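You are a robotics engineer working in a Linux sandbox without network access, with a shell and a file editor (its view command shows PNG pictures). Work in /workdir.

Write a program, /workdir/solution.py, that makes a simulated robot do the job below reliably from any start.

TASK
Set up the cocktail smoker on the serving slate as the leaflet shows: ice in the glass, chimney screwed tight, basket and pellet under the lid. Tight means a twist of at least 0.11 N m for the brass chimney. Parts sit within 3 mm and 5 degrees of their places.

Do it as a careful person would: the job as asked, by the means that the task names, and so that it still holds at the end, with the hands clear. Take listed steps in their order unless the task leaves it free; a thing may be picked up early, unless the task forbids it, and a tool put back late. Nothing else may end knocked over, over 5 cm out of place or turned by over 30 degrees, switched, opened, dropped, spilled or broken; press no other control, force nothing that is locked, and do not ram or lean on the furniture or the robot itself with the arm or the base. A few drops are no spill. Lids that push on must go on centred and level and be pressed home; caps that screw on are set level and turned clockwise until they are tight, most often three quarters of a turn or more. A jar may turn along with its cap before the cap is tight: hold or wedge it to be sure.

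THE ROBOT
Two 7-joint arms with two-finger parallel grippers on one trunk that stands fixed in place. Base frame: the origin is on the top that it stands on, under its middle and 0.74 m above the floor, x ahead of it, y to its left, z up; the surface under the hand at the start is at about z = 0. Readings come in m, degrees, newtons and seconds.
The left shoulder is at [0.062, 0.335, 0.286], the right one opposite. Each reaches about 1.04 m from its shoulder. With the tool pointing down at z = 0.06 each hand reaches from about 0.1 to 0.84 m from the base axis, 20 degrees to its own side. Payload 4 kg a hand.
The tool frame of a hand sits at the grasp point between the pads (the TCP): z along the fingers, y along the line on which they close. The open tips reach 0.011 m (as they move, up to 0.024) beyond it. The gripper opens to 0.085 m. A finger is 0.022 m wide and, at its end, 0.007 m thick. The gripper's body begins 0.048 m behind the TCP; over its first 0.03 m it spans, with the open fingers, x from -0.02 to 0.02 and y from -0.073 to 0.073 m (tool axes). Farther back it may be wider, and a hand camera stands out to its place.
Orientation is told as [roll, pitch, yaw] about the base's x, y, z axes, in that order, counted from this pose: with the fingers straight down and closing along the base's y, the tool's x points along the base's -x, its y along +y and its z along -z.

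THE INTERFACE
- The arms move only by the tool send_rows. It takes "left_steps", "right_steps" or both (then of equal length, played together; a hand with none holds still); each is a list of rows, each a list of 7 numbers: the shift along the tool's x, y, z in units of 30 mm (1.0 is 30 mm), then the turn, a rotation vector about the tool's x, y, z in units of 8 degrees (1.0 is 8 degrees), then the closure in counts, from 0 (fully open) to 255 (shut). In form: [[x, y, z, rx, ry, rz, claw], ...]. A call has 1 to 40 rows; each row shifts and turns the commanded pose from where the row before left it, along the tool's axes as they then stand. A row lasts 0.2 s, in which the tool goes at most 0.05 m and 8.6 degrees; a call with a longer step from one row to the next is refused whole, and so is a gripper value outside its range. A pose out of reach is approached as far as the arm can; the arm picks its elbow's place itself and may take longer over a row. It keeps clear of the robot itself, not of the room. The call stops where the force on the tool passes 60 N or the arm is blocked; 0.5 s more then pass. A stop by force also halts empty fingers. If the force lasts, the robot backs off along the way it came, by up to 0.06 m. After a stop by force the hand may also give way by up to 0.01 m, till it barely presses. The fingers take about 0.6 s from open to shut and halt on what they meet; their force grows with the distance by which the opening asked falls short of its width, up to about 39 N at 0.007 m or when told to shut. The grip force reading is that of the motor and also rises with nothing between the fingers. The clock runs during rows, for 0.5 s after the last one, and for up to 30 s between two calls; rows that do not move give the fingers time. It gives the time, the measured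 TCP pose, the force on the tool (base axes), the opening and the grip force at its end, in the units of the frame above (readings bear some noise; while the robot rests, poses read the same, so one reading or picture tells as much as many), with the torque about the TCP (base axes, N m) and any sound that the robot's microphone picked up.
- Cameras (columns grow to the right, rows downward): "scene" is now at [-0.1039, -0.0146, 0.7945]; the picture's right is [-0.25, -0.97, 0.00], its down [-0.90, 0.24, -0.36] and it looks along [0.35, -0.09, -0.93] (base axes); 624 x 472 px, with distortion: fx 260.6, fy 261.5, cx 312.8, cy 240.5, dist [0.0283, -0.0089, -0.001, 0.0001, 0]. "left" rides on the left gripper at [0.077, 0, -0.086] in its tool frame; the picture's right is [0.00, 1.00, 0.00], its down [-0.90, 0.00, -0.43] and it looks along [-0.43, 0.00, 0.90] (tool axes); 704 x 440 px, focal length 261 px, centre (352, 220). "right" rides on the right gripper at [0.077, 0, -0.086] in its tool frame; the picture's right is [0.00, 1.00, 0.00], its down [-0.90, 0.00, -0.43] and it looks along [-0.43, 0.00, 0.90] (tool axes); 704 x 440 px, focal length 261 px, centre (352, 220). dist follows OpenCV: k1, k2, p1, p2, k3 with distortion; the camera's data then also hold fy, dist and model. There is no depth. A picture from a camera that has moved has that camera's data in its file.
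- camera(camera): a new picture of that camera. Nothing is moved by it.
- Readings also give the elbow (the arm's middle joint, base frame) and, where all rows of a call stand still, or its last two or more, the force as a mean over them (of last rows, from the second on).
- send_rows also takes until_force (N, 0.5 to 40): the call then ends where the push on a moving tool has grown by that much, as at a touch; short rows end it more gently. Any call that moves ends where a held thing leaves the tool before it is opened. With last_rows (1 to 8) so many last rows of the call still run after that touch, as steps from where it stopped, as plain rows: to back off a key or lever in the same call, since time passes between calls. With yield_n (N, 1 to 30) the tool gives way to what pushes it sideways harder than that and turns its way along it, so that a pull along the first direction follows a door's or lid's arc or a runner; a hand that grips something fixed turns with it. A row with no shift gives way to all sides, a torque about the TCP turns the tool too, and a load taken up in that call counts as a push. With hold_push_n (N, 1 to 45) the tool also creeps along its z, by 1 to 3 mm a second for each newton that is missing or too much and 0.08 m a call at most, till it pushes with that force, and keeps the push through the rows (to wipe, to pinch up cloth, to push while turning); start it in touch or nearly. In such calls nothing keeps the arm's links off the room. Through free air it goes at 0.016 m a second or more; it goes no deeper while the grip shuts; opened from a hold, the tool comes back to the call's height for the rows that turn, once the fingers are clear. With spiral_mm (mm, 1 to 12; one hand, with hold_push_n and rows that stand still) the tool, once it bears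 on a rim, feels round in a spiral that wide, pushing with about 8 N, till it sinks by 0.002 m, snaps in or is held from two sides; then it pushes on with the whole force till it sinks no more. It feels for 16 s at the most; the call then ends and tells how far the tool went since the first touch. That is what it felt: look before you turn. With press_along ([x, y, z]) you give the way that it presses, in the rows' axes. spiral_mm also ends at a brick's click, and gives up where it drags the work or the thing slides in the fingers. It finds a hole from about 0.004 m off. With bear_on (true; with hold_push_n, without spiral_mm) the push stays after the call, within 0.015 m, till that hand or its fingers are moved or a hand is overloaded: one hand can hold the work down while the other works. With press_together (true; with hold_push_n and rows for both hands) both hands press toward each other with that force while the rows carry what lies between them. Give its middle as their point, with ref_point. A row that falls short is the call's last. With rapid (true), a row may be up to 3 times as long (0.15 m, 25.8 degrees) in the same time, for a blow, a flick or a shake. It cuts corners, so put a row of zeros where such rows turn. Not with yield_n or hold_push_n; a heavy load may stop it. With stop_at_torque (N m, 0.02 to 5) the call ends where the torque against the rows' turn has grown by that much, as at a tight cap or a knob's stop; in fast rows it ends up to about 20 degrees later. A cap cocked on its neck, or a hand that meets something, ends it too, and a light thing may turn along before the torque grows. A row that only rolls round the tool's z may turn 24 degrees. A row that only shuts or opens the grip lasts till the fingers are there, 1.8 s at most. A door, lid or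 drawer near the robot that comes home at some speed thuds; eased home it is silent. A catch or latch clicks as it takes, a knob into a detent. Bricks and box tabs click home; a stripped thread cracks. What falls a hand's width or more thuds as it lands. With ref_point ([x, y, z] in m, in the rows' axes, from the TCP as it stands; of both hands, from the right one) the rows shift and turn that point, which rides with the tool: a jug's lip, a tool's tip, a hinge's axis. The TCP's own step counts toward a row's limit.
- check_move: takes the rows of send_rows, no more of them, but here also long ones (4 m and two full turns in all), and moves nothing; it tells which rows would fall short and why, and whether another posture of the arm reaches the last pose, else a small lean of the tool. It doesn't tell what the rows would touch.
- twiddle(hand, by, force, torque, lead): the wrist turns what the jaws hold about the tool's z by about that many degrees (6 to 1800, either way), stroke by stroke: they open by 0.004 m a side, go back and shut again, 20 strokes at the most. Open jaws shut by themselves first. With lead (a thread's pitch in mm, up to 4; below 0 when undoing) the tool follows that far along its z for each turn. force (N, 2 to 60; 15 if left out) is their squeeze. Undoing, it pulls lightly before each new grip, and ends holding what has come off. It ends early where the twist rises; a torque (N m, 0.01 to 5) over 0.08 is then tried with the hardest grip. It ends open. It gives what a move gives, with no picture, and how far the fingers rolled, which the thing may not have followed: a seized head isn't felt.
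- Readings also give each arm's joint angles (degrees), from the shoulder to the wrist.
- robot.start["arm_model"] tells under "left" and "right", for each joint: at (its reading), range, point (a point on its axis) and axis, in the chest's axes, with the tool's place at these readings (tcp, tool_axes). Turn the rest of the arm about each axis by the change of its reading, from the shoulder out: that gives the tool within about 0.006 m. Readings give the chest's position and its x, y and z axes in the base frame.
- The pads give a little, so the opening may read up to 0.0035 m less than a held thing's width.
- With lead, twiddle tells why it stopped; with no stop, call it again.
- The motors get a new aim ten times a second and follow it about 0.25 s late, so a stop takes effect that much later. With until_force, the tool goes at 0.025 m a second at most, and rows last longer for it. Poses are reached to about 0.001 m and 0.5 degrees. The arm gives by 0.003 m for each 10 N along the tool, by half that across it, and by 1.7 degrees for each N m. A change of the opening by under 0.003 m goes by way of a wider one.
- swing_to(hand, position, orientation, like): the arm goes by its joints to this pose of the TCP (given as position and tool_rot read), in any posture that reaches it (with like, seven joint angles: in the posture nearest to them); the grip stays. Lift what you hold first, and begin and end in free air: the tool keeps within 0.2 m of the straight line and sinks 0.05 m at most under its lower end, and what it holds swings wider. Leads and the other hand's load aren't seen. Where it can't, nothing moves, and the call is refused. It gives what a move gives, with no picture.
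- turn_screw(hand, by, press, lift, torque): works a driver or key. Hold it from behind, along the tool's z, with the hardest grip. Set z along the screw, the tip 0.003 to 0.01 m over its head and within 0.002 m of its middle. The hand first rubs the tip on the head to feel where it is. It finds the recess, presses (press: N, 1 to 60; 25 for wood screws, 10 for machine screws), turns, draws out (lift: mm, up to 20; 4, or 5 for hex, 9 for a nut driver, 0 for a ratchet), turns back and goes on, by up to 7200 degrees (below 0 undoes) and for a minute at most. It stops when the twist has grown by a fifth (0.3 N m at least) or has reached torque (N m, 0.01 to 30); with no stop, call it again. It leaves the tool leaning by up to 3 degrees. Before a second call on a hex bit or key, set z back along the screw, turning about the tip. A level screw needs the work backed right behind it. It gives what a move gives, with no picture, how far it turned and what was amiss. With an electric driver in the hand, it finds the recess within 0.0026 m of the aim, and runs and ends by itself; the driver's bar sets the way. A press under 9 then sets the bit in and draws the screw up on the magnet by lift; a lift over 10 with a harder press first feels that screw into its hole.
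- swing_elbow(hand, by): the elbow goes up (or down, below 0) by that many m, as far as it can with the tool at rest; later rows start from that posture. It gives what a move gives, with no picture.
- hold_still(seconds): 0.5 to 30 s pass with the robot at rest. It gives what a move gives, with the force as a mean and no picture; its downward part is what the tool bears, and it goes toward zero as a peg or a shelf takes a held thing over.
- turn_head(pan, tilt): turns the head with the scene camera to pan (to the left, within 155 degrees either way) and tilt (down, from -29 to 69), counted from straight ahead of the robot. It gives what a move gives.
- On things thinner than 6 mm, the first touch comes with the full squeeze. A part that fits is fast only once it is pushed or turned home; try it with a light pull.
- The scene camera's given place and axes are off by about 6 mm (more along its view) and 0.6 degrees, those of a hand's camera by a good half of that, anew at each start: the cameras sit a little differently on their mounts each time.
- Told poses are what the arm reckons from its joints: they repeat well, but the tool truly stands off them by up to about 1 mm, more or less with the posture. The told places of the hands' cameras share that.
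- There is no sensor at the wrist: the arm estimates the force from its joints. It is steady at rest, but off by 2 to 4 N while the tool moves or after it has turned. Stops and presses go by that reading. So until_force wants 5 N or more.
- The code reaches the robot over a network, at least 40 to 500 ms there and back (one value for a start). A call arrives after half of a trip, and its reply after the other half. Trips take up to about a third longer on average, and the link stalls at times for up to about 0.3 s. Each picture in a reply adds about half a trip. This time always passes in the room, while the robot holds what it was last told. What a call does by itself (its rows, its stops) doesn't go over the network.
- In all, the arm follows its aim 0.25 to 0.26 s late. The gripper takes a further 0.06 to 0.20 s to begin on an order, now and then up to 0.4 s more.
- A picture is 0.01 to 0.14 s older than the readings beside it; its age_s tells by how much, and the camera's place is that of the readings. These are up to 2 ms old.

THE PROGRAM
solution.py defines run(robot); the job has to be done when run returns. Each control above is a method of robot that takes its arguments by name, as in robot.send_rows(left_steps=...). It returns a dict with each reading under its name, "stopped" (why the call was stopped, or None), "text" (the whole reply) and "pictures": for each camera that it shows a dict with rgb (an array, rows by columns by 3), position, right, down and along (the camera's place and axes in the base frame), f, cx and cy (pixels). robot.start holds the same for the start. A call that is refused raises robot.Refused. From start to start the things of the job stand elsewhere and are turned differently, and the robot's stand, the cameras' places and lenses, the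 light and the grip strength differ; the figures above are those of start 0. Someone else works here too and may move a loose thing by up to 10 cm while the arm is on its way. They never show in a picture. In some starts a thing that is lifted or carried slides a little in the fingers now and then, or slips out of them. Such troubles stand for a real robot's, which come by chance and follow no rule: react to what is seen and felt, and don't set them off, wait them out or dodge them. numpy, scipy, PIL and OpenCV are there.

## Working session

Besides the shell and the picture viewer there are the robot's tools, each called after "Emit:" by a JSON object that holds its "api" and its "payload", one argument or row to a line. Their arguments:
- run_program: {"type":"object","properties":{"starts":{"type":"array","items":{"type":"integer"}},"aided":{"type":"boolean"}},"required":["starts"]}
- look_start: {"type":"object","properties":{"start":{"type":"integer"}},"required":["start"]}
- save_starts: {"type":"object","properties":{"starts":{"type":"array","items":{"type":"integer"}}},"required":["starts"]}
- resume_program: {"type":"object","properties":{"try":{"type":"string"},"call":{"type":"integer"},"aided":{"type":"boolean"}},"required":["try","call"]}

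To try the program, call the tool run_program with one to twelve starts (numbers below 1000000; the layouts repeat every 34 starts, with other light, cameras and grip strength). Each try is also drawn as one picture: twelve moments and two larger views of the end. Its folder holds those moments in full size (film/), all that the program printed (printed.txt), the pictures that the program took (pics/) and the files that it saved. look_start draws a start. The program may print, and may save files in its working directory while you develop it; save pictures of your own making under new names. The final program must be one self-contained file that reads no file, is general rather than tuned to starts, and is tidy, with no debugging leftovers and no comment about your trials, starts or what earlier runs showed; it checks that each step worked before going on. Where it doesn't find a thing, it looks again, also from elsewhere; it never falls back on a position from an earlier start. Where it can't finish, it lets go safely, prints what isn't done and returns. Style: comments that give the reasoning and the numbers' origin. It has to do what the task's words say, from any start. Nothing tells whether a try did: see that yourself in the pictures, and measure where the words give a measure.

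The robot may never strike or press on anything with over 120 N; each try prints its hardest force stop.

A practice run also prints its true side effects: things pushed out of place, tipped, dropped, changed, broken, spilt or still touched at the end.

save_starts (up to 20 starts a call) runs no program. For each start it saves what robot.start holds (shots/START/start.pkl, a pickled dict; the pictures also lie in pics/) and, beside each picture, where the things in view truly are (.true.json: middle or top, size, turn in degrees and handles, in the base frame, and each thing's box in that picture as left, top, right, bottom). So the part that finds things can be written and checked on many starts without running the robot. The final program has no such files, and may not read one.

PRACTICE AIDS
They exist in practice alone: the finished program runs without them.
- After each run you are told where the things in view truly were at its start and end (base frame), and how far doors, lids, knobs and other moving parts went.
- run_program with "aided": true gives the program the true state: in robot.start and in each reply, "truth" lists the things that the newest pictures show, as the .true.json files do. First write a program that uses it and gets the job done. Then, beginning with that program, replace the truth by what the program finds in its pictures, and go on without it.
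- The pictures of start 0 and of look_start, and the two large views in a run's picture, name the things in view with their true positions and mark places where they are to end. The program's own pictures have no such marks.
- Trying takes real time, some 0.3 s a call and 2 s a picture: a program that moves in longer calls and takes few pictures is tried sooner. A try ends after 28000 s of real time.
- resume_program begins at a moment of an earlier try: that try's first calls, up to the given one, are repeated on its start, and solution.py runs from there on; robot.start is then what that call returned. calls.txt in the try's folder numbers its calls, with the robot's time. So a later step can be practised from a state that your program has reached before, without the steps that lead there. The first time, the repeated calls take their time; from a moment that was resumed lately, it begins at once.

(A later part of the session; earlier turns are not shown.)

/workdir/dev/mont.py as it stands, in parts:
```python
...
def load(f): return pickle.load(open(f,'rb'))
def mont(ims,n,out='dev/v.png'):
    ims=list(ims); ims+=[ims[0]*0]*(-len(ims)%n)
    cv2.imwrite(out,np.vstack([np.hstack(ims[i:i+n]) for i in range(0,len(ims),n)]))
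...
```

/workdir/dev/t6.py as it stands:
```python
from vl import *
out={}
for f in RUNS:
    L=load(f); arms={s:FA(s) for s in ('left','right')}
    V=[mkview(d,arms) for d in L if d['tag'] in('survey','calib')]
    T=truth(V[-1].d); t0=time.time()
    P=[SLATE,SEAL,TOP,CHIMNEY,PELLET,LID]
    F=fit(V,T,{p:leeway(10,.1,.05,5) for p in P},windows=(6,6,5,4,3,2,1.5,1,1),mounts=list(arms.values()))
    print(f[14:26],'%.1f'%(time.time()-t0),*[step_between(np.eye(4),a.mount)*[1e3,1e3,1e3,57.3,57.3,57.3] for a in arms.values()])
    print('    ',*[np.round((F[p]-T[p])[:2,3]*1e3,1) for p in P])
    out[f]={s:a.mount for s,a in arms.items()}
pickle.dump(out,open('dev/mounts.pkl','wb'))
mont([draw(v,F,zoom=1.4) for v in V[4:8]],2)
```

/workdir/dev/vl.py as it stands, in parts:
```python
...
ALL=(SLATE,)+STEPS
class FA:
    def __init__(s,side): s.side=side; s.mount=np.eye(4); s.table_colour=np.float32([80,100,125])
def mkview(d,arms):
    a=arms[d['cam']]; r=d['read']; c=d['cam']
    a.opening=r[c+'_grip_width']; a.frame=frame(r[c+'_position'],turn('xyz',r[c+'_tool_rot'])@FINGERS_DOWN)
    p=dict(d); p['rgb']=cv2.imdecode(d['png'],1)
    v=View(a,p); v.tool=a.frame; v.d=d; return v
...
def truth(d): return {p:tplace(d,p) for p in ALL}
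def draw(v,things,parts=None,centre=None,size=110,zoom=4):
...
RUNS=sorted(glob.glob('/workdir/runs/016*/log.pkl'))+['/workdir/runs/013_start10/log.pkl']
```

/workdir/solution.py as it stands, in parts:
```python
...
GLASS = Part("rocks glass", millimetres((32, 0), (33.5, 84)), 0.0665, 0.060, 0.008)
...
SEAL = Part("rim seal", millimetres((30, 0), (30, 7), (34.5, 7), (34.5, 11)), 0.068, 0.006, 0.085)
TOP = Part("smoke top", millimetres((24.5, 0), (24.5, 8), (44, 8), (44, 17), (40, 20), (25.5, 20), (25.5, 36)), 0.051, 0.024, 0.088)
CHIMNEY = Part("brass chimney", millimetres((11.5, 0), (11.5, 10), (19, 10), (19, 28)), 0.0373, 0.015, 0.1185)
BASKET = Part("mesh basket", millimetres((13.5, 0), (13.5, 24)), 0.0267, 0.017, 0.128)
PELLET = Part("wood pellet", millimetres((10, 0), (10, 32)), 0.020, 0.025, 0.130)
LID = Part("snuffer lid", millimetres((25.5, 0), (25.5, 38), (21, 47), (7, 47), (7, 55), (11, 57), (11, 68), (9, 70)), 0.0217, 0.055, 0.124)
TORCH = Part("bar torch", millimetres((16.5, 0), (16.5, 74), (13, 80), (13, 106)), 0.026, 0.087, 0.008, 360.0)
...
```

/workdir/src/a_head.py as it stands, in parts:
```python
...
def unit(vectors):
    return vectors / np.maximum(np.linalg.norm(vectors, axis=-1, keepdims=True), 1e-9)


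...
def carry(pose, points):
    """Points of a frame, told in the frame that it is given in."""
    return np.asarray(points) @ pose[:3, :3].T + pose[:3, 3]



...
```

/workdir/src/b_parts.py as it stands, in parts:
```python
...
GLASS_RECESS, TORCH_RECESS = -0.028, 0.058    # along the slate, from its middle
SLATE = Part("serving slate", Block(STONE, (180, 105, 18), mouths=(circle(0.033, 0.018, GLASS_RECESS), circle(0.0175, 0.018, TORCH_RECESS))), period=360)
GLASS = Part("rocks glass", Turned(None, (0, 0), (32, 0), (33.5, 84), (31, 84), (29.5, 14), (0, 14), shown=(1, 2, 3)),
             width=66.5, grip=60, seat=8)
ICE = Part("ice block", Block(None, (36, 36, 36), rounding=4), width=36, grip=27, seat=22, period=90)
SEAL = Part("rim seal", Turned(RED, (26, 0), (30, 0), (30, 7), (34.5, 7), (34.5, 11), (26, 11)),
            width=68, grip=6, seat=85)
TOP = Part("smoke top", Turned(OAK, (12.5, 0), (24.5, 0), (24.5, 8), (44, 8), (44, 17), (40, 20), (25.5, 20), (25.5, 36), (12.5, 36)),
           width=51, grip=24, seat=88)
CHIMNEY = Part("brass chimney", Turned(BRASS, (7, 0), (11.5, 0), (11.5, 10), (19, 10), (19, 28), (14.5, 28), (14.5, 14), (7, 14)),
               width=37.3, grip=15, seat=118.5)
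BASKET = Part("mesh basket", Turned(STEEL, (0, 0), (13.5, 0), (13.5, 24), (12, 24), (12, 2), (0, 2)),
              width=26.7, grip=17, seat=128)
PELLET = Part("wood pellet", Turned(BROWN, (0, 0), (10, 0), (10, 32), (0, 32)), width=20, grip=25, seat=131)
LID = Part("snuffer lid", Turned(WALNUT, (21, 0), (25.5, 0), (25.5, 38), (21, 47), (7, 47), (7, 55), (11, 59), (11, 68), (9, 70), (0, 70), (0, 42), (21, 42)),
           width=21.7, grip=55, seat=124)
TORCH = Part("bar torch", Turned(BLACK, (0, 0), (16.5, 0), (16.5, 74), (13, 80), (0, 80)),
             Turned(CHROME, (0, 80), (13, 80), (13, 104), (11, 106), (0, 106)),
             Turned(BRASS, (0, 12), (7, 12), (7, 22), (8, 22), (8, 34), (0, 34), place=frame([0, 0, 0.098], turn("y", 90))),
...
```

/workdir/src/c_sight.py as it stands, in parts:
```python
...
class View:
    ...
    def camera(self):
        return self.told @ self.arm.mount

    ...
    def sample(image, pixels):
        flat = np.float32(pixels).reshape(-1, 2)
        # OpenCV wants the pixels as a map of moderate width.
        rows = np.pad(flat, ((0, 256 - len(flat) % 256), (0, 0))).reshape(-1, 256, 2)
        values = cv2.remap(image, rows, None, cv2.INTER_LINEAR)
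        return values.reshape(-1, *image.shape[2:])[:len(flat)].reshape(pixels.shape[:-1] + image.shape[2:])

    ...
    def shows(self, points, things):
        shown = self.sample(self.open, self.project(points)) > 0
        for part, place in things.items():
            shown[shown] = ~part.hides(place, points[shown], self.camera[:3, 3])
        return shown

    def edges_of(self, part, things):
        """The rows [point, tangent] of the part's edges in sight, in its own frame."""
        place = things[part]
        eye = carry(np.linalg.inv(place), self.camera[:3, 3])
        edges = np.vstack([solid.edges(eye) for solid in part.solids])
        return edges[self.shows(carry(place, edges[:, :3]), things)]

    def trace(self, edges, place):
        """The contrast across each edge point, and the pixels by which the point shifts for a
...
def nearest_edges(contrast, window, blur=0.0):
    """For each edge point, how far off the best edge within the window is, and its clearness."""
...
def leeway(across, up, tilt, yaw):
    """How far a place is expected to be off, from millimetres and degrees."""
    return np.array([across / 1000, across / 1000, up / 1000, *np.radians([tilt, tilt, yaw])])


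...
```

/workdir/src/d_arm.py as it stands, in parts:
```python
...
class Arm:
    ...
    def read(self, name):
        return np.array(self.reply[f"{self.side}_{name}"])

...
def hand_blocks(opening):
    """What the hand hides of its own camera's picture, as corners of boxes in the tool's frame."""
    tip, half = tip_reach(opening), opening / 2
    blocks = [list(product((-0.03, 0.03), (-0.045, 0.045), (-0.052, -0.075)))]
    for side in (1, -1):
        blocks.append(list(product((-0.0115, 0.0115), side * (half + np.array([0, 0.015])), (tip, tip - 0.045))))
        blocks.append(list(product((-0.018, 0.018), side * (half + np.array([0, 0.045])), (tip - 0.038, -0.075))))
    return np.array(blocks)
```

View /workdir/dev/v.png

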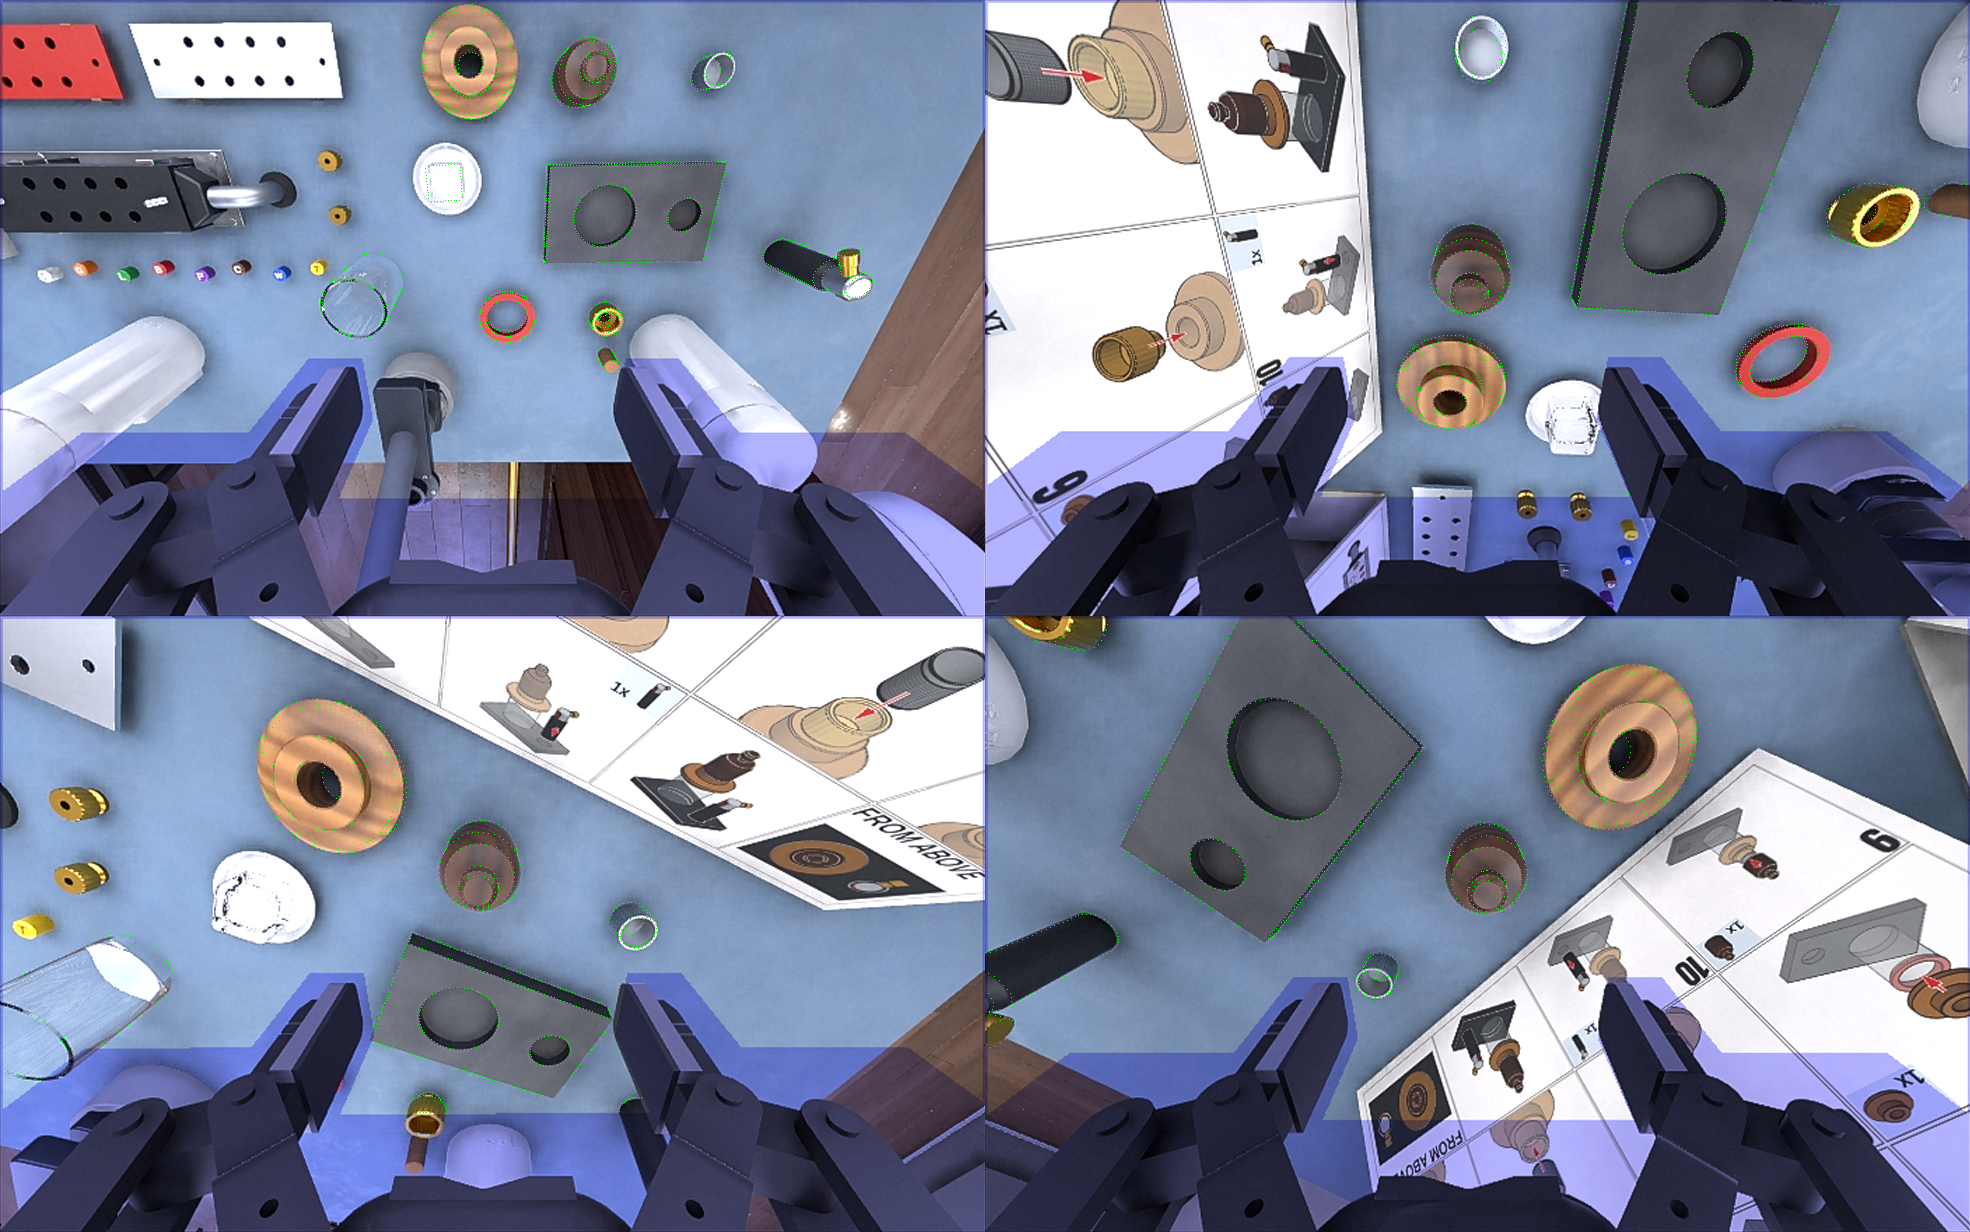

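```bash
cd /workdir; cat > dev/t7.py <<'E'
from vl import *
M=load('dev/mounts.pkl')
P=[GLASS,SEAL,TOP,CHIMNEY,BASKET,PELLET,LID,TORCH]
acc={}
ang=np.linspace(0,2*np.pi,40,endpoint=False)
for f in RUNS:
    L=load(f); arms={s:FA(s) for s in ('left','right')}
    for s in arms: arms[s].mount=M[f][s]
    for d in L:
        if d['cam']=='scene' or not d['tag'].endswith(('calib','high','hover')): continue
        v=mkview(d,arms); T=truth(d)
        gx=cv2.Sobel(v.rgb,-1,1,0,ksize=1)/2; gy=cv2.Sobel(v.rgb,-1,0,1,ksize=1)/2
        for p in P:
            if p.name in d['done'] or p.name not in d['seen']: continue
            c=carry(T[p],p.middle); dist=np.linalg.norm(c-v.camera[:3,3])
            if dist>.3 or v.shows(carry(T[p],p.points),{q:T[q] for q in T if q is not p}).mean()<.9: continue
            F=fit([v],T,{p:leeway(3,.01,.01,.01)},windows=(2,1.5,1,1))[p]
            r=np.arange(0.002,min(p.radius,.044 if p is TOP else .0345 if p is not TORCH else .017)+.004,.00025); z=np.arange(max(-.003,p.height-.04),p.height+.004,.00025)
            R,Z=np.meshgrid(r,z)
            a=acc.setdefault(p.name,[0,0,r,z])
            if a[1]>45: continue
            X=np.stack([R[...,None]*np.cos(ang),R[...,None]*np.sin(ang),Z[...,None]+0*ang],-1).astype(np.float32)
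            Tn=np.stack([-np.sin(ang),np.cos(ang),0*ang],-1)
            Mx=np.linalg.inv(v.camera)@F
            Xc=carry(Mx,X); n=unit(np.cross(Xc,Tn@Mx[:3,:3].T)[...,:2]); px=v.centre+v.focus*Xc[...,:2]/Xc[...,2:]
            ch=v.sample(gx,px)*n[...,:1]+v.sample(gy,px)*n[...,1:]; g=ch.mean(-1,keepdims=True); c=np.linalg.norm(2.5*(ch-g)+g,axis=-1)
            a[0]=a[0]+(c/(c+.3)).mean(-1); a[1]+=1
pickle.dump(acc,open('dev/tomo.pkl','wb'))
E
time python3 dev/t7.py
cat > dev/t8.py <<'E'
from vl import *
acc=load('dev/tomo.pkl'); ims=[]
for p in ALL:
    if p.name not in acc: continue
    S,n,r,z=acc[p.name]; S=S/n
    pk=(ndimage.maximum_filter(S,9)==S)&(S>S.max()*.3)
    print(p.name,n,[(round(r[j]*1e3,2),round(z[i]*1e3,2),round(S[i,j],2)) for i,j in zip(*np.nonzero(pk))].__str__().replace('np.float64','').replace('np.float32',''))
    im=cv2.applyColorMap(np.uint8(255*(S/S.max())),cv2.COLORMAP_INFERNO); im=cv2.resize(im,None,fx=2.5,fy=2.5)
    for s in p.solids[:2]: cv2.polylines(im,[np.int32((s.corners-[r[0],z[0]])*10000+1.25)],True,(0,255,0),1)
    o=np.zeros((450,470,3),np.uint8); o[:im.shape[0],:im.shape[1]]=im[::-1]; ims.append(o)
mont(ims,4)
E
python3 dev/t8.py
```

```text
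rocks glass 33 [((32.75), (81.25), (0.42)), ((30.75), (83.75), (0.5)), ((33.5), (83.75), (0.48)), ((31.5), (86.25), (0.44))]
rim seal 45 [((33.0), (0.75), (0.34)), ((24.0), (4.0), (0.5)), ((25.5), (10.0), (0.65)), ((34.75), (10.75), (0.68))]
smoke top 46 [((2.0), (-3.0), (0.24)), ((12.0), (1.75), (0.2)), ((4.0), (5.25), (0.24)), ((9.0), (10.0), (0.2)), ((22.75), (11.5), (0.24)), ((21.0), (13.25), (0.23)), ((44.25), (16.75), (0.62)), ((25.0), (19.25), (0.25)), ((22.25), (21.25), (0.21)), ((30.25), (34.25), (0.21)), ((12.5), (35.0), (0.65)), ((25.25), (35.0), (0.37)), ((34.5), (36.5), (0.22)), ((32.25), (39.75), (0.22))]
brass chimney 46 [((10.0), (-3.0), (0.3)), ((2.0), (-1.5), (0.33)), ((3.5), (1.75), (0.34)), ((12.75), (3.25), (0.33)), ((15.0), (4.0), (0.33)), ((16.75), (9.25), (0.36)), ((7.5), (14.5), (0.63)), ((14.25), (14.75), (0.37)), ((2.0), (24.25), (0.27)), ((14.75), (26.75), (0.51)), ((18.5), (27.5), (0.64)), ((2.75), (28.5), (0.28))]
mesh basket 46 [((2.0), (-1.25), (0.18)), ((13.5), (0.25), (0.23)), ((8.5), (3.0), (0.23)), ((6.5), (7.25), (0.24)), ((17.0), (10.0), (0.21)), ((2.0), (16.5), (0.18)), ((14.0), (23.75), (0.6)), ((12.0), (24.0), (0.54))]
wood pellet 46 [((10.0), (3.0), (0.34)), ((2.0), (16.75), (0.17)), ((9.75), (31.25), (0.56))]
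snuffer lid 46 [((9.5), (31.0), (0.12)), ((2.0), (34.75), (0.12)), ((25.75), (37.5), (0.28)), ((5.0), (39.75), (0.13)), ((2.0), (44.0), (0.16)), ((21.25), (47.25), (0.33)), ((6.75), (50.0), (0.16)), ((3.25), (58.25), (0.14)), ((11.25), (59.0), (0.19)), ((11.0), (67.25), (0.35)), ((8.0), (70.5), (0.31))]
bar torch 46 [((6.75), (66.0), (0.28)), ((2.0), (71.0), (0.26)), ((5.5), (71.75), (0.29)), ((16.5), (74.0), (0.31)), ((2.0), (75.25), (0.26)), ((2.0), (79.0), (0.27)), ((13.25), (81.5), (0.3)), ((5.0), (88.25), (0.3)), ((2.5), (92.5), (0.28)), ((13.5), (94.0), (0.24)), ((7.0), (95.0), (0.28)), ((4.5), (96.0), (0.29)), ((12.0), (106.0), (0.52))]
real	0m38.430s
user	0m38.129s
sys	0m1.831s
```

View /workdir/dev/v.png

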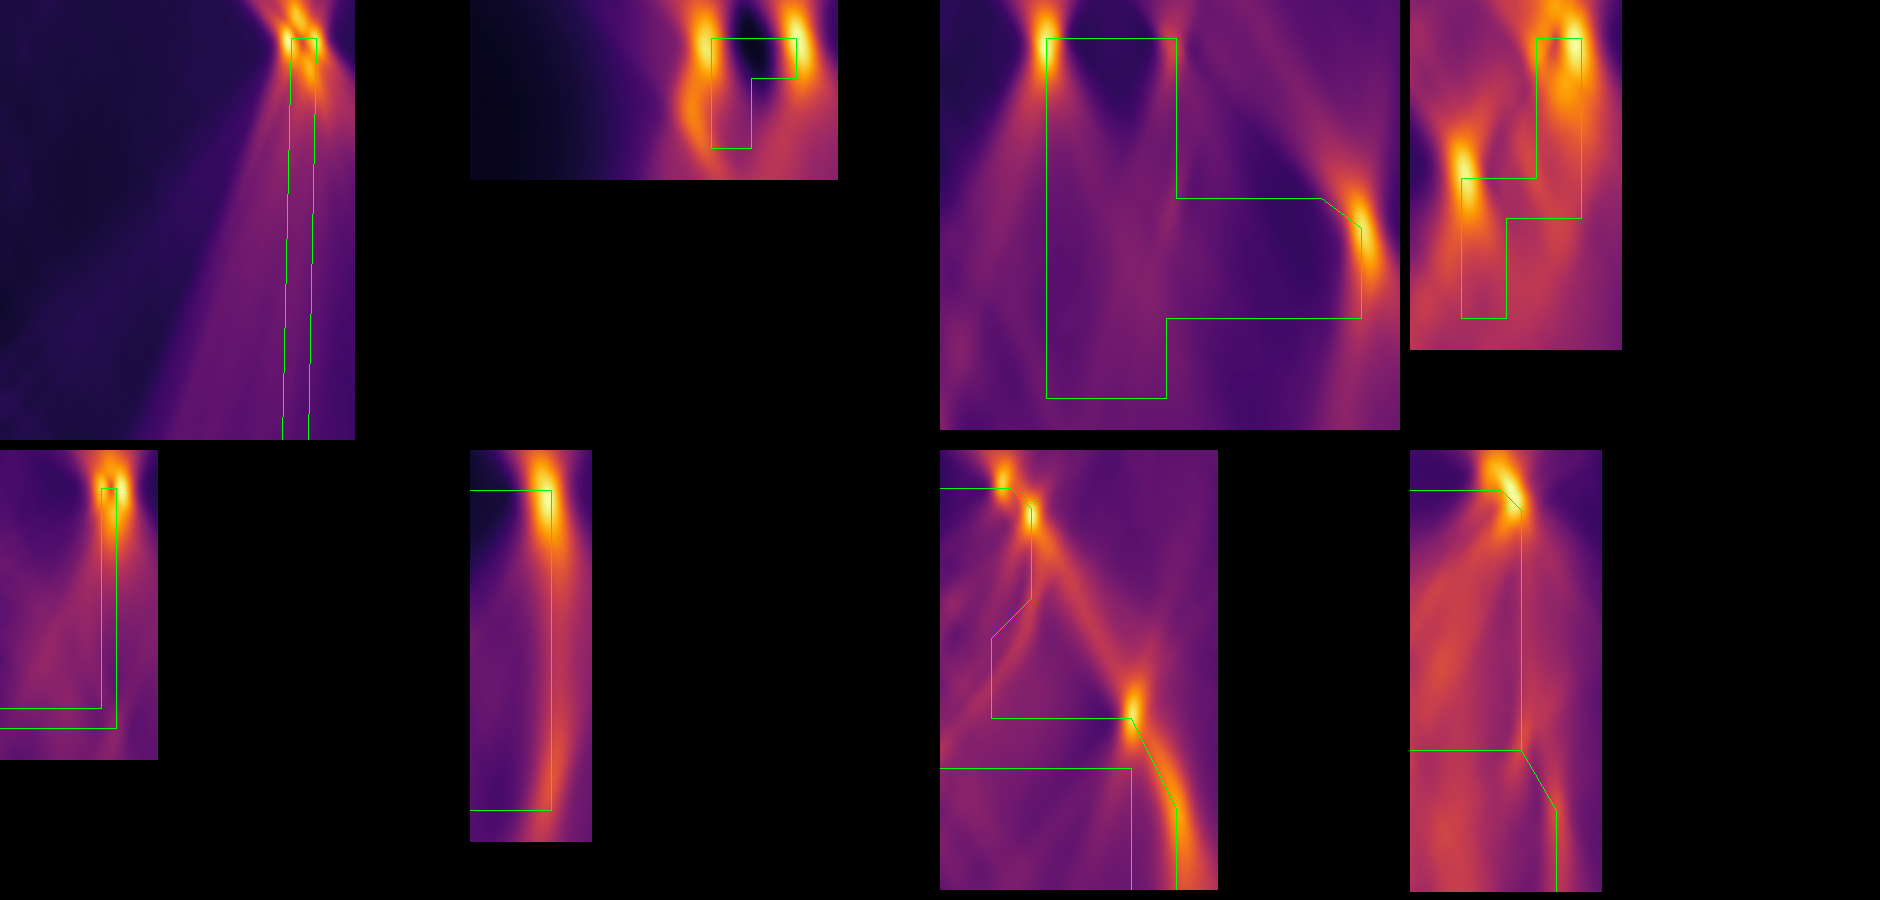

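```bash
cd /workdir; python3 - <<'E'
s=open('src/b_parts.py').read()
s=s.replace("(26, 0), (30, 0), (30, 7), (34.5, 7), (34.5, 11), (26, 11)","(25.5, 0), (30, 0), (30, 7), (34.5, 7), (34.5, 11), (25.5, 11)")
s=s.replace("(7, 0), (11.5, 0), (11.5, 10), (19, 10), (19, 28), (14.5, 28), (14.5, 14), (7, 14)","(7.5, 0), (11.5, 0), (11.5, 10), (18.8, 10), (18.6, 27.5), (15, 27.5), (15, 14), (7.5, 14)")
s=s.replace("(11, 68), (9, 70), (0, 70)","(11, 67), (8, 70), (0, 70)").replace("(11, 59)","(11, 58)")
s=s.replace("(13, 104), (11, 106)","(13, 104), (11, 106)")
open('src/b_parts.py','w').write(s)
s=open('src/d_arm.py').read()
s=s.replace("(-0.03, 0.03), (-0.045, 0.045), (-0.052, -0.075)","(-0.02, 0.02), (-0.045, 0.045), (-0.052, -0.07)")
open('src/d_arm.py','w').write(s)
E
cat > dev/t9.py <<'E'
from vl import *
M=load('dev/mounts.pkl')
acc={}
def add(k,A,o,w):
    a=acc.setdefault(k,[0,0,0,0]); a[0]=a[0]+A.T*w@A; a[1]=a[1]+A.T*w@o; a[2]+=w.sum(); a[3]+=len(w)
for f in RUNS:
    L=load(f); arms={s:FA(s) for s in ('left','right')}
    for s in arms: arms[s].mount=M[f][s]
    for d in L:
        if d['cam']=='scene' or not d['tag'].endswith(('calib','high','hover','gripped')): continue
        v=mkview(d,arms); T=truth(d)
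        for p in ALL:
            if p.name in d['done'] or p.name not in d['seen'] or p is ICE or d['truth'][p.name]['tilt']>1: continue
            c=carry(T[p],p.middle); dist=np.linalg.norm(c-v.camera[:3,3])
            if dist>.3 or v.shows(carry(T[p],p.points),{q:T[q] for q in T if q is not p}).mean()<.8: continue
            F=fit([v],T,{p:leeway(3,.01,.01,2)},windows=(2,1.5,1,1))
            e=v.edges_of(p,F); c,J,_=v.trace(e,F[p]); o,w=nearest_edges(c,1.2); g=J[:,:3]@F[p][:3,:3]
            if p is SLATE:
                for nm,x,r in (('big',GLASS_RECESS,.033),('small',TORCH_RECESS,.0175)):
                    q=e[:,:3]-[x,0,.018]; m=abs(np.linalg.norm(q,axis=1)-r)<.002
                    add((p.name,nm,'dr dx dy'),np.column_stack([(g*unit(q)).sum(1),g[:,0],g[:,1]])[m],o[m],w[m])
                for ax,h in ((0,.089),(1,.051)):
                    for z in (0,1):
                        m=(abs(e[:,ax])>h)&(abs(e[:,4-ax])>.9)&((e[:,2]>.01)==z)
                        add((p.name,ax,z),np.column_stack([g[:,ax]*np.sign(e[:,ax]),g[:,2]])[m],o[m],w[m])
                continue
            for si,s in enumerate(p.solids):
                q=carry(s.inverse,e[:,:3]); gl=g@s.place[:3,:3]; r=np.hypot(*q[:,:2].T); gr=(gl[:,:2]*unit(q[:,:2])).sum(1)
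                for (r0,z0),(r1,z1) in s.sides:
                    m=np.hypot(r-r0,q[:,2]-z0)<1e-5
                    if m.any(): add((p.name,si,round(r0*1e3,1),round(z0*1e3,1)),np.column_stack([gr,gl[:,2]]+([g[:,2]] if si==2 else []))[m],o[m],w[m])
                    if z1>z0:
                        m=(q[:,2]>z0+1e-4)&(q[:,2]<z1-1e-4)&(abs(r-np.interp(q[:,2],[z0,z1],[r0,r1]))<1e-5)
                        if m.any(): add((p.name,si,round(r0*1e3,1),round(z0*1e3,1),'limb'),np.column_stack([gr]+([g[:,2]] if si==2 else []))[m],o[m],w[m])
for k in sorted(acc,key=str):
    a=acc[k]
    if a[3]>150: print(*k,np.linalg.solve(a[0]+np.eye(len(a[1]))*1e6,a[1])*1e3,'clear %.2f'%(a[2]/a[3]),a[3])
E
python3 dev/t6.py >/dev/null; python3 dev/t9.py
```

```text
bar torch 0 13.0 80.0 [0.05 0.52] clear 0.68 1434
bar torch 0 16.5 0.0 [-0.26 -0.61] clear 0.80 1179
bar torch 0 16.5 0.0 limb [-0.17] clear 0.81 3532
bar torch 0 16.5 74.0 [ 0.02 -0.18] clear 0.62 1317
bar torch 1 11.0 106.0 [0.08 0.18] clear 0.59 1523
bar torch 1 13.0 104.0 [-0.13  0.25] clear 0.60 1564
bar torch 1 13.0 80.0 [0.05 0.52] clear 0.68 1434
bar torch 1 13.0 80.0 limb [0.05] clear 0.72 774
bar torch 2 7.0 12.0 [-0.42  0.1   0.43] clear 0.51 667
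bar torch 2 7.0 12.0 limb [-0.19 -0.12] clear 0.37 389
bar torch 2 7.0 22.0 [-0.13  0.15 -0.11] clear 0.62 367
bar torch 2 8.0 22.0 [-0.17  0.12  0.09] clear 0.42 856
bar torch 2 8.0 22.0 limb [-0.13 -0.06] clear 0.49 574
bar torch 2 8.0 34.0 [ 0.    0.06 -0.45] clear 0.51 1173
brass chimney 0 15.0 14.0 [-0.07 -0.51] clear 0.55 1042
brass chimney 0 15.0 27.5 [0.02 0.12] clear 0.75 2133
brass chimney 0 18.6 27.5 [-0.15 -0.08] clear 0.85 2437
brass chimney 0 18.8 10.0 [-0.49 -0.25] clear 0.35 1244
brass chimney 0 18.8 10.0 limb [-0.43] clear 0.61 596
brass chimney 0 7.5 0.0 [ 0.48 -0.47] clear 0.46 522
brass chimney 0 7.5 14.0 [0.05 0.  ] clear 0.90 1310
mesh basket 0 12.0 2.0 [ 0.55 -0.44] clear 0.44 656
mesh basket 0 12.0 24.0 [0.17 0.07] clear 0.84 1752
mesh basket 0 13.5 0.0 [-0.02  0.24] clear 0.48 989
mesh basket 0 13.5 0.0 limb [-0.02] clear 0.65 1074
mesh basket 0 13.5 24.0 [ 0.27 -0.08] clear 0.82 1910
rim seal 0 25.5 0.0 [ 0.28 -0.14] clear 0.74 1850
rim seal 0 25.5 11.0 [-0.01 -0.62] clear 0.82 3188
rim seal 0 34.5 11.0 [0.1  0.07] clear 0.93 4103
rim seal 0 34.5 7.0 [-0.17  0.37] clear 0.71 1757
rocks glass 0 31.0 84.0 [-0.18 -0.18] clear 0.72 2718
rocks glass 0 32.0 0.0 [-0.43  0.19] clear 0.28 1231
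rocks glass 0 32.0 0.0 limb [-0.22] clear 0.41 2615
rocks glass 0 33.5 84.0 [-0.04 -0.18] clear 0.77 2881
serving slate big dr dx dy [0.07 0.07 0.01] clear 0.86 4997
serving slate small dr dx dy [ 0.11 -0.09 -0.03] clear 0.88 2660
serving slate 0 0 [-0.14  0.27] clear 0.76 173
serving slate 0 1 [-0.21  0.12] clear 0.71 5233
serving slate 1 0 [-0.18  0.13] clear 0.60 2949
serving slate 1 1 [-0.17 -0.13] clear 0.67 9082
smoke top 0 12.5 0.0 [ 0.35 -0.83] clear 0.53 395
smoke top 0 12.5 36.0 [-0.03 -0.55] clear 0.83 1500
smoke top 0 25.5 20.0 [-0.16  0.38] clear 0.64 1258
smoke top 0 25.5 20.0 limb [-0.21] clear 0.66 532
smoke top 0 25.5 36.0 [-0.07 -0.53] clear 0.62 2851
smoke top 0 40.0 20.0 [0.23 0.67] clear 0.21 4348
smoke top 0 44.0 17.0 [ 0.12 -0.18] clear 0.93 4818
smoke top 0 44.0 8.0 [-0.27  1.38] clear 0.60 1728
smoke top 0 44.0 8.0 limb [0.07] clear 0.96 336
snuffer lid 0 11.0 58.0 [-0.1  -0.11] clear 0.61 1049
snuffer lid 0 11.0 58.0 limb [-0.07] clear 0.62 532
snuffer lid 0 11.0 67.0 [ 0.02 -0.01] clear 0.75 1908
snuffer lid 0 21.0 47.0 [ 0.1  -0.01] clear 0.75 3305
snuffer lid 0 25.5 0.0 [-0.17 -0.24] clear 0.83 2032
snuffer lid 0 25.5 0.0 limb [-0.15] clear 0.84 2203
snuffer lid 0 25.5 38.0 [ 0.04 -0.52] clear 0.59 3645
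snuffer lid 0 25.5 38.0 limb [-0.07] clear 0.87 467
snuffer lid 0 7.0 47.0 [-0.29 -0.24] clear 0.30 687
snuffer lid 0 8.0 70.0 [0.08 0.13] clear 0.63 1762
wood pellet 0 10.0 0.0 [-0.36  0.08] clear 0.61 940
wood pellet 0 10.0 0.0 limb [-0.3] clear 0.78 1676
wood pellet 0 10.0 32.0 [-0.24 -0.45] clear 0.72 1737
```

```bash
cd /workdir; python3 - <<'E'
s=open('src/b_parts.py').read()
s=s.replace("(34.5, 11), (25.5, 11)","(34.5, 11), (25.5, 10.5)")
s=s.replace("(24.5, 8), (44, 8), (44, 17), (40, 20), (25.5, 20), (25.5, 36), (12.5, 36))","(24.5, 9), (44, 9), (44, 17), (40, 20), (25.4, 20), (25.4, 35.5), (12.5, 35.5), shown=(0, 1, 2, 3, 4, 6, 7, 8))")
s=s.replace("(0, 0), (10, 0), (10, 32), (0, 32)","(0, 0), (9.7, 0), (9.7, 31.6), (0, 31.6)")
s=s.replace("(18.8, 10), (18.6, 27.5)","(18.4, 10), (18.4, 27.5)")
s=s.replace("(13.5, 24), (12, 24)","(13.7, 24), (12.1, 24)").replace("(31, 84)","(30.8, 84)")
s=s.replace("(180, 105, 18)","(179.6, 104.6, 18)")
open('src/b_parts.py','w').write(s)
E
cat > dev/t10.py <<'E'
from vl import *
E=[];out={}
for f in RUNS:
    L=load(f); arms={s:FA(s) for s in ('left','right')}
    V=[mkview(d,arms) for d in L if d['tag'] in('survey','calib')]
    T=truth(V[-1].d)
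    P=[SLATE,SEAL,TOP,CHIMNEY,PELLET,LID,TORCH,BASKET,GLASS]
    F=fit(V,T,{p:leeway(10,.1,.05,5) for p in P[:6]},windows=(6,6,5,4,3,2),mounts=list(arms.values()))
    for a in arms.values():
        fit([v for v in V if v.arm is a],F,{p:leeway(10,.1,.05,5) for p in P},windows=(2,1.5,1,1,1,1),mounts=[a])
    out[f]={s:a.mount for s,a in arms.items()}
    for i,d in enumerate(L):
        if not d['tag'].endswith(':gripped') or 'ice' in d['tag']: continue
        p=[p for p in ALL if d['tag'].startswith(p.name)][0]
        vs=[mkview(x,arms) for x in L[i-2:i+1]]; r=[]
        for v in vs:
            G=fit([v],truth(v.d),{p:leeway(5,.01,.01,2)},windows=(3,2,1.5,1,1,1))[p]
            r.append((np.linalg.inv(vs[2].tool)@G)[:3,3]*1e3)
        G=fit(vs[:2],truth(vs[1].d),{p:leeway(5,5,.01,2)},windows=(3,2,1.5,1,1,1,1,1))[p]
        t=(np.linalg.inv(vs[2].tool)@truth(vs[1].d)[p])[:3,3]*1e3
        E.append((f[19:26],d['cam'],p.name,r[2][1],*(r[0]-r[1])[:2],(r[2]-r[1])[0],*(r[1]-t)[:2],G[2,3]*1e3))
pickle.dump(out,open('dev/mounts.pkl','wb'))
print('gripped y | high-hover x y | gripped-hover x | hover-truth x y | z')
for k in (lambda e:e[:2],lambda e:e[2]):
    for g in sorted(set(map(k,E))):
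        A=np.array([e[3:] for e in E if k(e)==g]); print(g,len(A),A.mean(0),A.std(0))
E
python3 dev/t10.py
```

```text
gripped y | high-hover x y | gripped-hover x | hover-truth x y | z
('tart1/l', 'left') 7 [ 0.89  0.02 -0.11 -0.48  1.49  0.56 -0.59] [0.21 0.22 0.12 0.36 0.41 0.73 0.72]
('tart1/l', 'right') 1 [ 0.73 -0.04  0.15 -0.47  0.17 -0.16 -1.25] [0. 0. 0. 0. 0. 0. 0.]
('tart10/', 'left') 5 [-0.4  -0.07  0.06 -0.16  0.18 -0.15 -0.28] [0.39 0.09 0.12 0.21 0.46 0.34 0.35]
('tart10/', 'right') 2 [-0.84  0.26  0.02 -0.06 -0.96 -1.31  0.34] [0.36 0.16 0.33 0.   0.43 0.36 0.98]
('tart13/', 'left') 1 [-0.5   0.15 -0.05  0.06 -0.08 -0.49 -0.52] [0. 0. 0. 0. 0. 0. 0.]
('tart13/', 'right') 7 [ 0.08 -0.04 -0.06  0.04 -0.01  0.44 -0.38] [0.61 0.29 0.17 0.28 0.66 0.37 1.  ]
('tart15/', 'left') 6 [ 0.32 -0.14 -0.06 -0.1   0.14  0.23 -0.58] [0.27 0.17 0.15 0.16 0.52 0.35 1.24]
('tart15/', 'right') 2 [ 0.6   0.36  0.07 -0.11  0.7   0.26  0.3 ] [0.09 0.33 0.05 0.24 0.32 0.37 0.35]
('tart18/', 'left') 2 [ 0.17  0.08 -0.12 -0.01  0.38  0.42 -0.2 ] [0.12 0.18 0.05 0.22 0.03 0.25 0.84]
('tart18/', 'right') 6 [ 0.23 -0.21  0.03 -0.09  0.65  0.68 -1.14] [1.06 0.23 0.17 0.2  1.13 1.07 0.87]
('tart2/l', 'left') 3 [ 0.13 -0.05 -0.13 -0.31  1.66  0.21 -0.23] [0.24 0.12 0.27 0.18 0.08 0.69 0.36]
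('tart2/l', 'right') 5 [ 0.18  0.15  0.03  0.11  1.04  0.33 -0.69] [0.9  0.33 0.08 0.19 0.83 0.87 1.44]
('tart20/', 'left') 10 [ 0.19  0.04  0.12 -0.05 -0.39  0.12 -0.81] [0.37 0.26 0.2  0.28 0.57 0.49 0.76]
('tart20/', 'right') 1 [ 0.99 -0.22  0.05 -0.   -0.63  1.06 -0.81] [0. 0. 0. 0. 0. 0. 0.]
('tart24/', 'left') 7 [-0.63 -0.27 -0.08 -0.18  0.57 -0.55 -0.74] [0.22 0.26 0.15 0.12 0.7  0.36 0.89]
('tart24/', 'right') 2 [-0.28  0.05 -0.03 -0.22 -0.38 -0.39  0.15] [0.22 0.05 0.07 0.18 0.23 0.14 0.27]
('tart28/', 'left') 6 [ 0.1   0.1   0.05 -0.   -0.24  0.08 -1.34] [0.29 0.41 0.16 0.27 0.62 0.27 2.14]
('tart28/', 'right') 3 [-0.18 -0.14 -0.03 -0.35  0.1  -0.09 -0.55] [0.08 0.01 0.08 0.08 0.23 0.24 0.96]
('tart3/l', 'left') 5 [ 0.24  0.03  0.15  0.02  0.8   0.67 -0.63] [0.42 0.17 0.19 0.17 1.11 0.86 0.68]
('tart3/l', 'right') 3 [ 0.44 -0.07 -0.01 -0.14  0.53 -0.3  -1.02] [0.24 0.2  0.07 0.21 0.43 0.9  1.36]
('tart44/', 'left') 6 [ 0.11 -0.09  0.11 -0.57  0.92  0.16 -0.61] [0.75 0.23 0.16 0.82 0.46 0.76 0.31]
('tart44/', 'right') 3 [-0.71 -0.42 -0.07 -0.23  0.38 -0.65 -0.28] [0.43 0.32 0.04 0.07 0.57 0.37 0.44]
('tart5/l', 'left') 7 [-0.18  0.05  0.17 -0.17 -0.76 -0.01 -0.55] [0.53 0.28 0.2  0.39 1.21 0.85 0.81]
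('tart5/l', 'right') 1 [-1.07  0.48 -0.   -0.41 -1.26 -0.97 -2.82] [0. 0. 0. 0. 0. 0. 0.]
('tart6/l', 'left') 4 [ 0.89  0.05  0.01  0.07  0.3   0.97 -0.79] [0.51 0.12 0.06 0.4  0.67 0.5  0.39]
bar torch 15 [-0.12  0.   -0.03 -0.21 -0.51 -0.16 -1.36] [0.93 0.27 0.14 0.28 0.57 0.77 1.61]
brass chimney 15 [ 0.17  0.3   0.06 -0.06 -0.25 -0.03 -0.49] [0.63 0.26 0.18 0.33 0.91 0.77 0.63]
mesh basket 12 [-0.13 -0.05 -0.07 -0.13  0.36 -0.15  0.59] [0.49 0.33 0.17 0.23 0.86 0.78 0.51]
rim seal 13 [ 0.28 -0.06  0.01 -0.21  0.6   0.61 -0.04] [0.46 0.2  0.1  0.41 0.96 0.67 0.21]
rocks glass 13 [ 0.23 -0.03  0.09 -0.11  0.41  0.4  -0.87] [0.74 0.16 0.13 0.23 0.87 0.7  0.18]
smoke top 14 [ 0.07 -0.14  0.04 -0.11  0.78  0.18 -0.36] [0.62 0.19 0.24 0.33 0.65 0.6  0.27]
snuffer lid 12 [-0.02  0.01 -0.07 -0.08  0.34  0.09 -0.51] [0.55 0.14 0.12 0.16 0.8  0.79 0.26]
wood pellet 11 [ 0.28 -0.36  0.12 -0.26  0.9   0.21 -2.17] [0.59 0.2  0.21 0.67 0.99 0.64 0.57]
```

```bash
cd /workdir; cat > dev/t11.py <<'E'
from vl import *
M=load('dev/mounts.pkl'); ims=[]
for f in RUNS:
    if not any(k in f for k in ('t18/','t2/','t44/')): continue
    L=load(f); arms={s:FA(s) for s in ('left','right')}
    for s in arms: arms[s].mount=M[f][s]
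    n=0
    for i,d in enumerate(L):
        if not d['tag'].endswith(':gripped') or 'ice' in d['tag'] or n==8: continue
        p=[p for p in ALL if d['tag'].startswith(p.name)][0]
        v=mkview(d,arms); n+=1
        G=fit([v],truth(v.d),{p:leeway(5,.01,.01,2)},windows=(3,2,1.5,1,1,1))
        print(f[19:26],d['cam'],p.name,(np.linalg.inv(v.tool)@G[p])[:3,3]*1e3,(np.linalg.inv(v.tool)@v.told)[:3,3]*1e3,d['read'][d['cam']+'_tool_rot'],d['read'][d['cam']+'_force'])
        ims.append(draw(v,G,[p],carry(G[p],p.middle*1.5),160 if p in (GLASS,SEAL,TOP,TORCH) else 80 if p in(BASKET,PELLET) else 120,1.5 if p in (GLASS,SEAL,TOP,TORCH) else 3 if p in(BASKET,PELLET) else 2))
mont(ims,8)
E
python3 dev/t11.py
```

```text
tart18/ right rocks glass [ 0.36  1.34 77.6 ] [ 77.29   1.03 -86.17] [-0.1, 0.1, -108.9] [0.1, -0.9, -0.1]
tart18/ right rim seal [-1.75  0.57 22.59] [ 76.     0.49 -86.53] [0.1, 0.2, -38.9] [1.0, -0.3, 1.8]
tart18/ right smoke top [ 1.48  0.42 44.9 ] [ 77.91   0.52 -86.31] [0.3, -0.3, -149.0] [-0.5, 0.0, 0.4]
tart18/ left brass chimney [-4.16  0.29 40.2 ] [ 77.71   0.53 -85.82] [-0.1, 15.1, 93.9] [0.7, -0.2, 0.2]
tart18/ left mesh basket [-5.5   0.05 42.23] [ 77.33   0.17 -86.24] [0.0, 15.2, 85.0] [-0.3, 1.8, 0.1]
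tart18/ right wood pellet [ 4.22  0.61 49.72] [ 77.82   0.39 -86.41] [0.1, -5.0, -159.4] [-1.6, 0.4, -2.3]
tart18/ right snuffer lid [ 5.4   0.49 79.73] [ 77.24   0.88 -86.26] [0.3, -4.8, -121.7] [0.4, 0.1, 0.2]
tart18/ right bar torch [ -2.04  -2.05 110.48] [ 76.57  -1.13 -86.41] [0.3, 0.3, 74.9] [0.6, 0.7, -0.1]
tart2/l left rocks glass [ 1.71  0.22 77.  ] [ 77.87   0.26 -86.1 ] [-0.1, 0.0, 129.2] [-1.6, 2.8, -1.3]
tart2/l left rim seal [ 2.11  0.38 23.71] [ 77.31   0.54 -86.27] [-0.1, -5.0, 169.9] [-0.2, -1.5, 0.4]
tart2/l left smoke top [ 0.86 -0.2  45.2 ] [ 77.31   0.17 -86.3 ] [0.0, 0.0, 107.2] [-0.8, 0.8, 0.0]
tart2/l right brass chimney [ 1.22 -1.22 38.29] [ 77.08  -0.97 -86.41] [0.4, -0.3, 161.2] [-0.5, 0.1, 0.3]
tart2/l right mesh basket [ 1.63  0.41 41.11] [ 77.92   0.3  -86.09] [0.3, 0.3, -113.7] [-1.0, -1.9, 0.1]
tart2/l right wood pellet [ 1.87  0.36 49.2 ] [ 77.84  -0.09 -86.24] [-0.3, -0.1, -129.9] [3.1, -2.1, -1.6]
tart2/l right snuffer lid [ 1.8  -0.18 79.41] [ 78.02  -0.14 -86.33] [0.3, 0.2, -129.9] [0.5, 0.0, -0.1]
tart2/l right bar torch [ -0.93   1.55 111.3 ] [ 76.86   1.16 -86.37] [0.0, 0.1, -37.2] [2.5, -1.7, 0.4]
tart44/ left rocks glass [ 0.5  -1.12 77.3 ] [ 77.31  -0.84 -86.24] [0.3, 0.2, 81.2] [0.7, -1.1, -0.2]
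tart44/ left rim seal [ 0.86 -0.33 23.9 ] [ 77.17  -0.55 -86.2 ] [0.2, 0.0, 94.2] [0.2, -0.9, 0.9]
tart44/ left smoke top [ 0.75  0.07 45.5 ] [ 77.43  -0.23 -86.24] [-0.1, -0.4, 121.9] [-0.4, -1.5, 1.0]
tart44/ left brass chimney [ 1.96  1.26 38.74] [ 76.59   0.77 -86.02] [-0.5, -10.0, -117.3] [-1.0, -0.2, -0.2]
tart44/ right mesh basket [ 0.05 -0.45 41.1 ] [ 77.22  -0.27 -86.17] [0.1, -0.2, -125.7] [-1.3, 0.7, 0.4]
tart44/ left wood pellet [13.41  0.71 49.41] [ 76.61   0.79 -86.1 ] [0.3, -30.4, -111.5] [-0.7, 0.9, -0.8]
tart44/ left snuffer lid [ 1.99  0.09 79.49] [ 77.38  -0.2  -86.17] [-0.1, -0.2, 116.0] [-0.4, -1.1, 0.1]
tart44/ right bar torch [ 39.18  -0.35 105.25] [ 77.07  -0.67 -86.2 ] [-0.1, -25.3, -156.0] [0.1, 0.9, -0.2]
```

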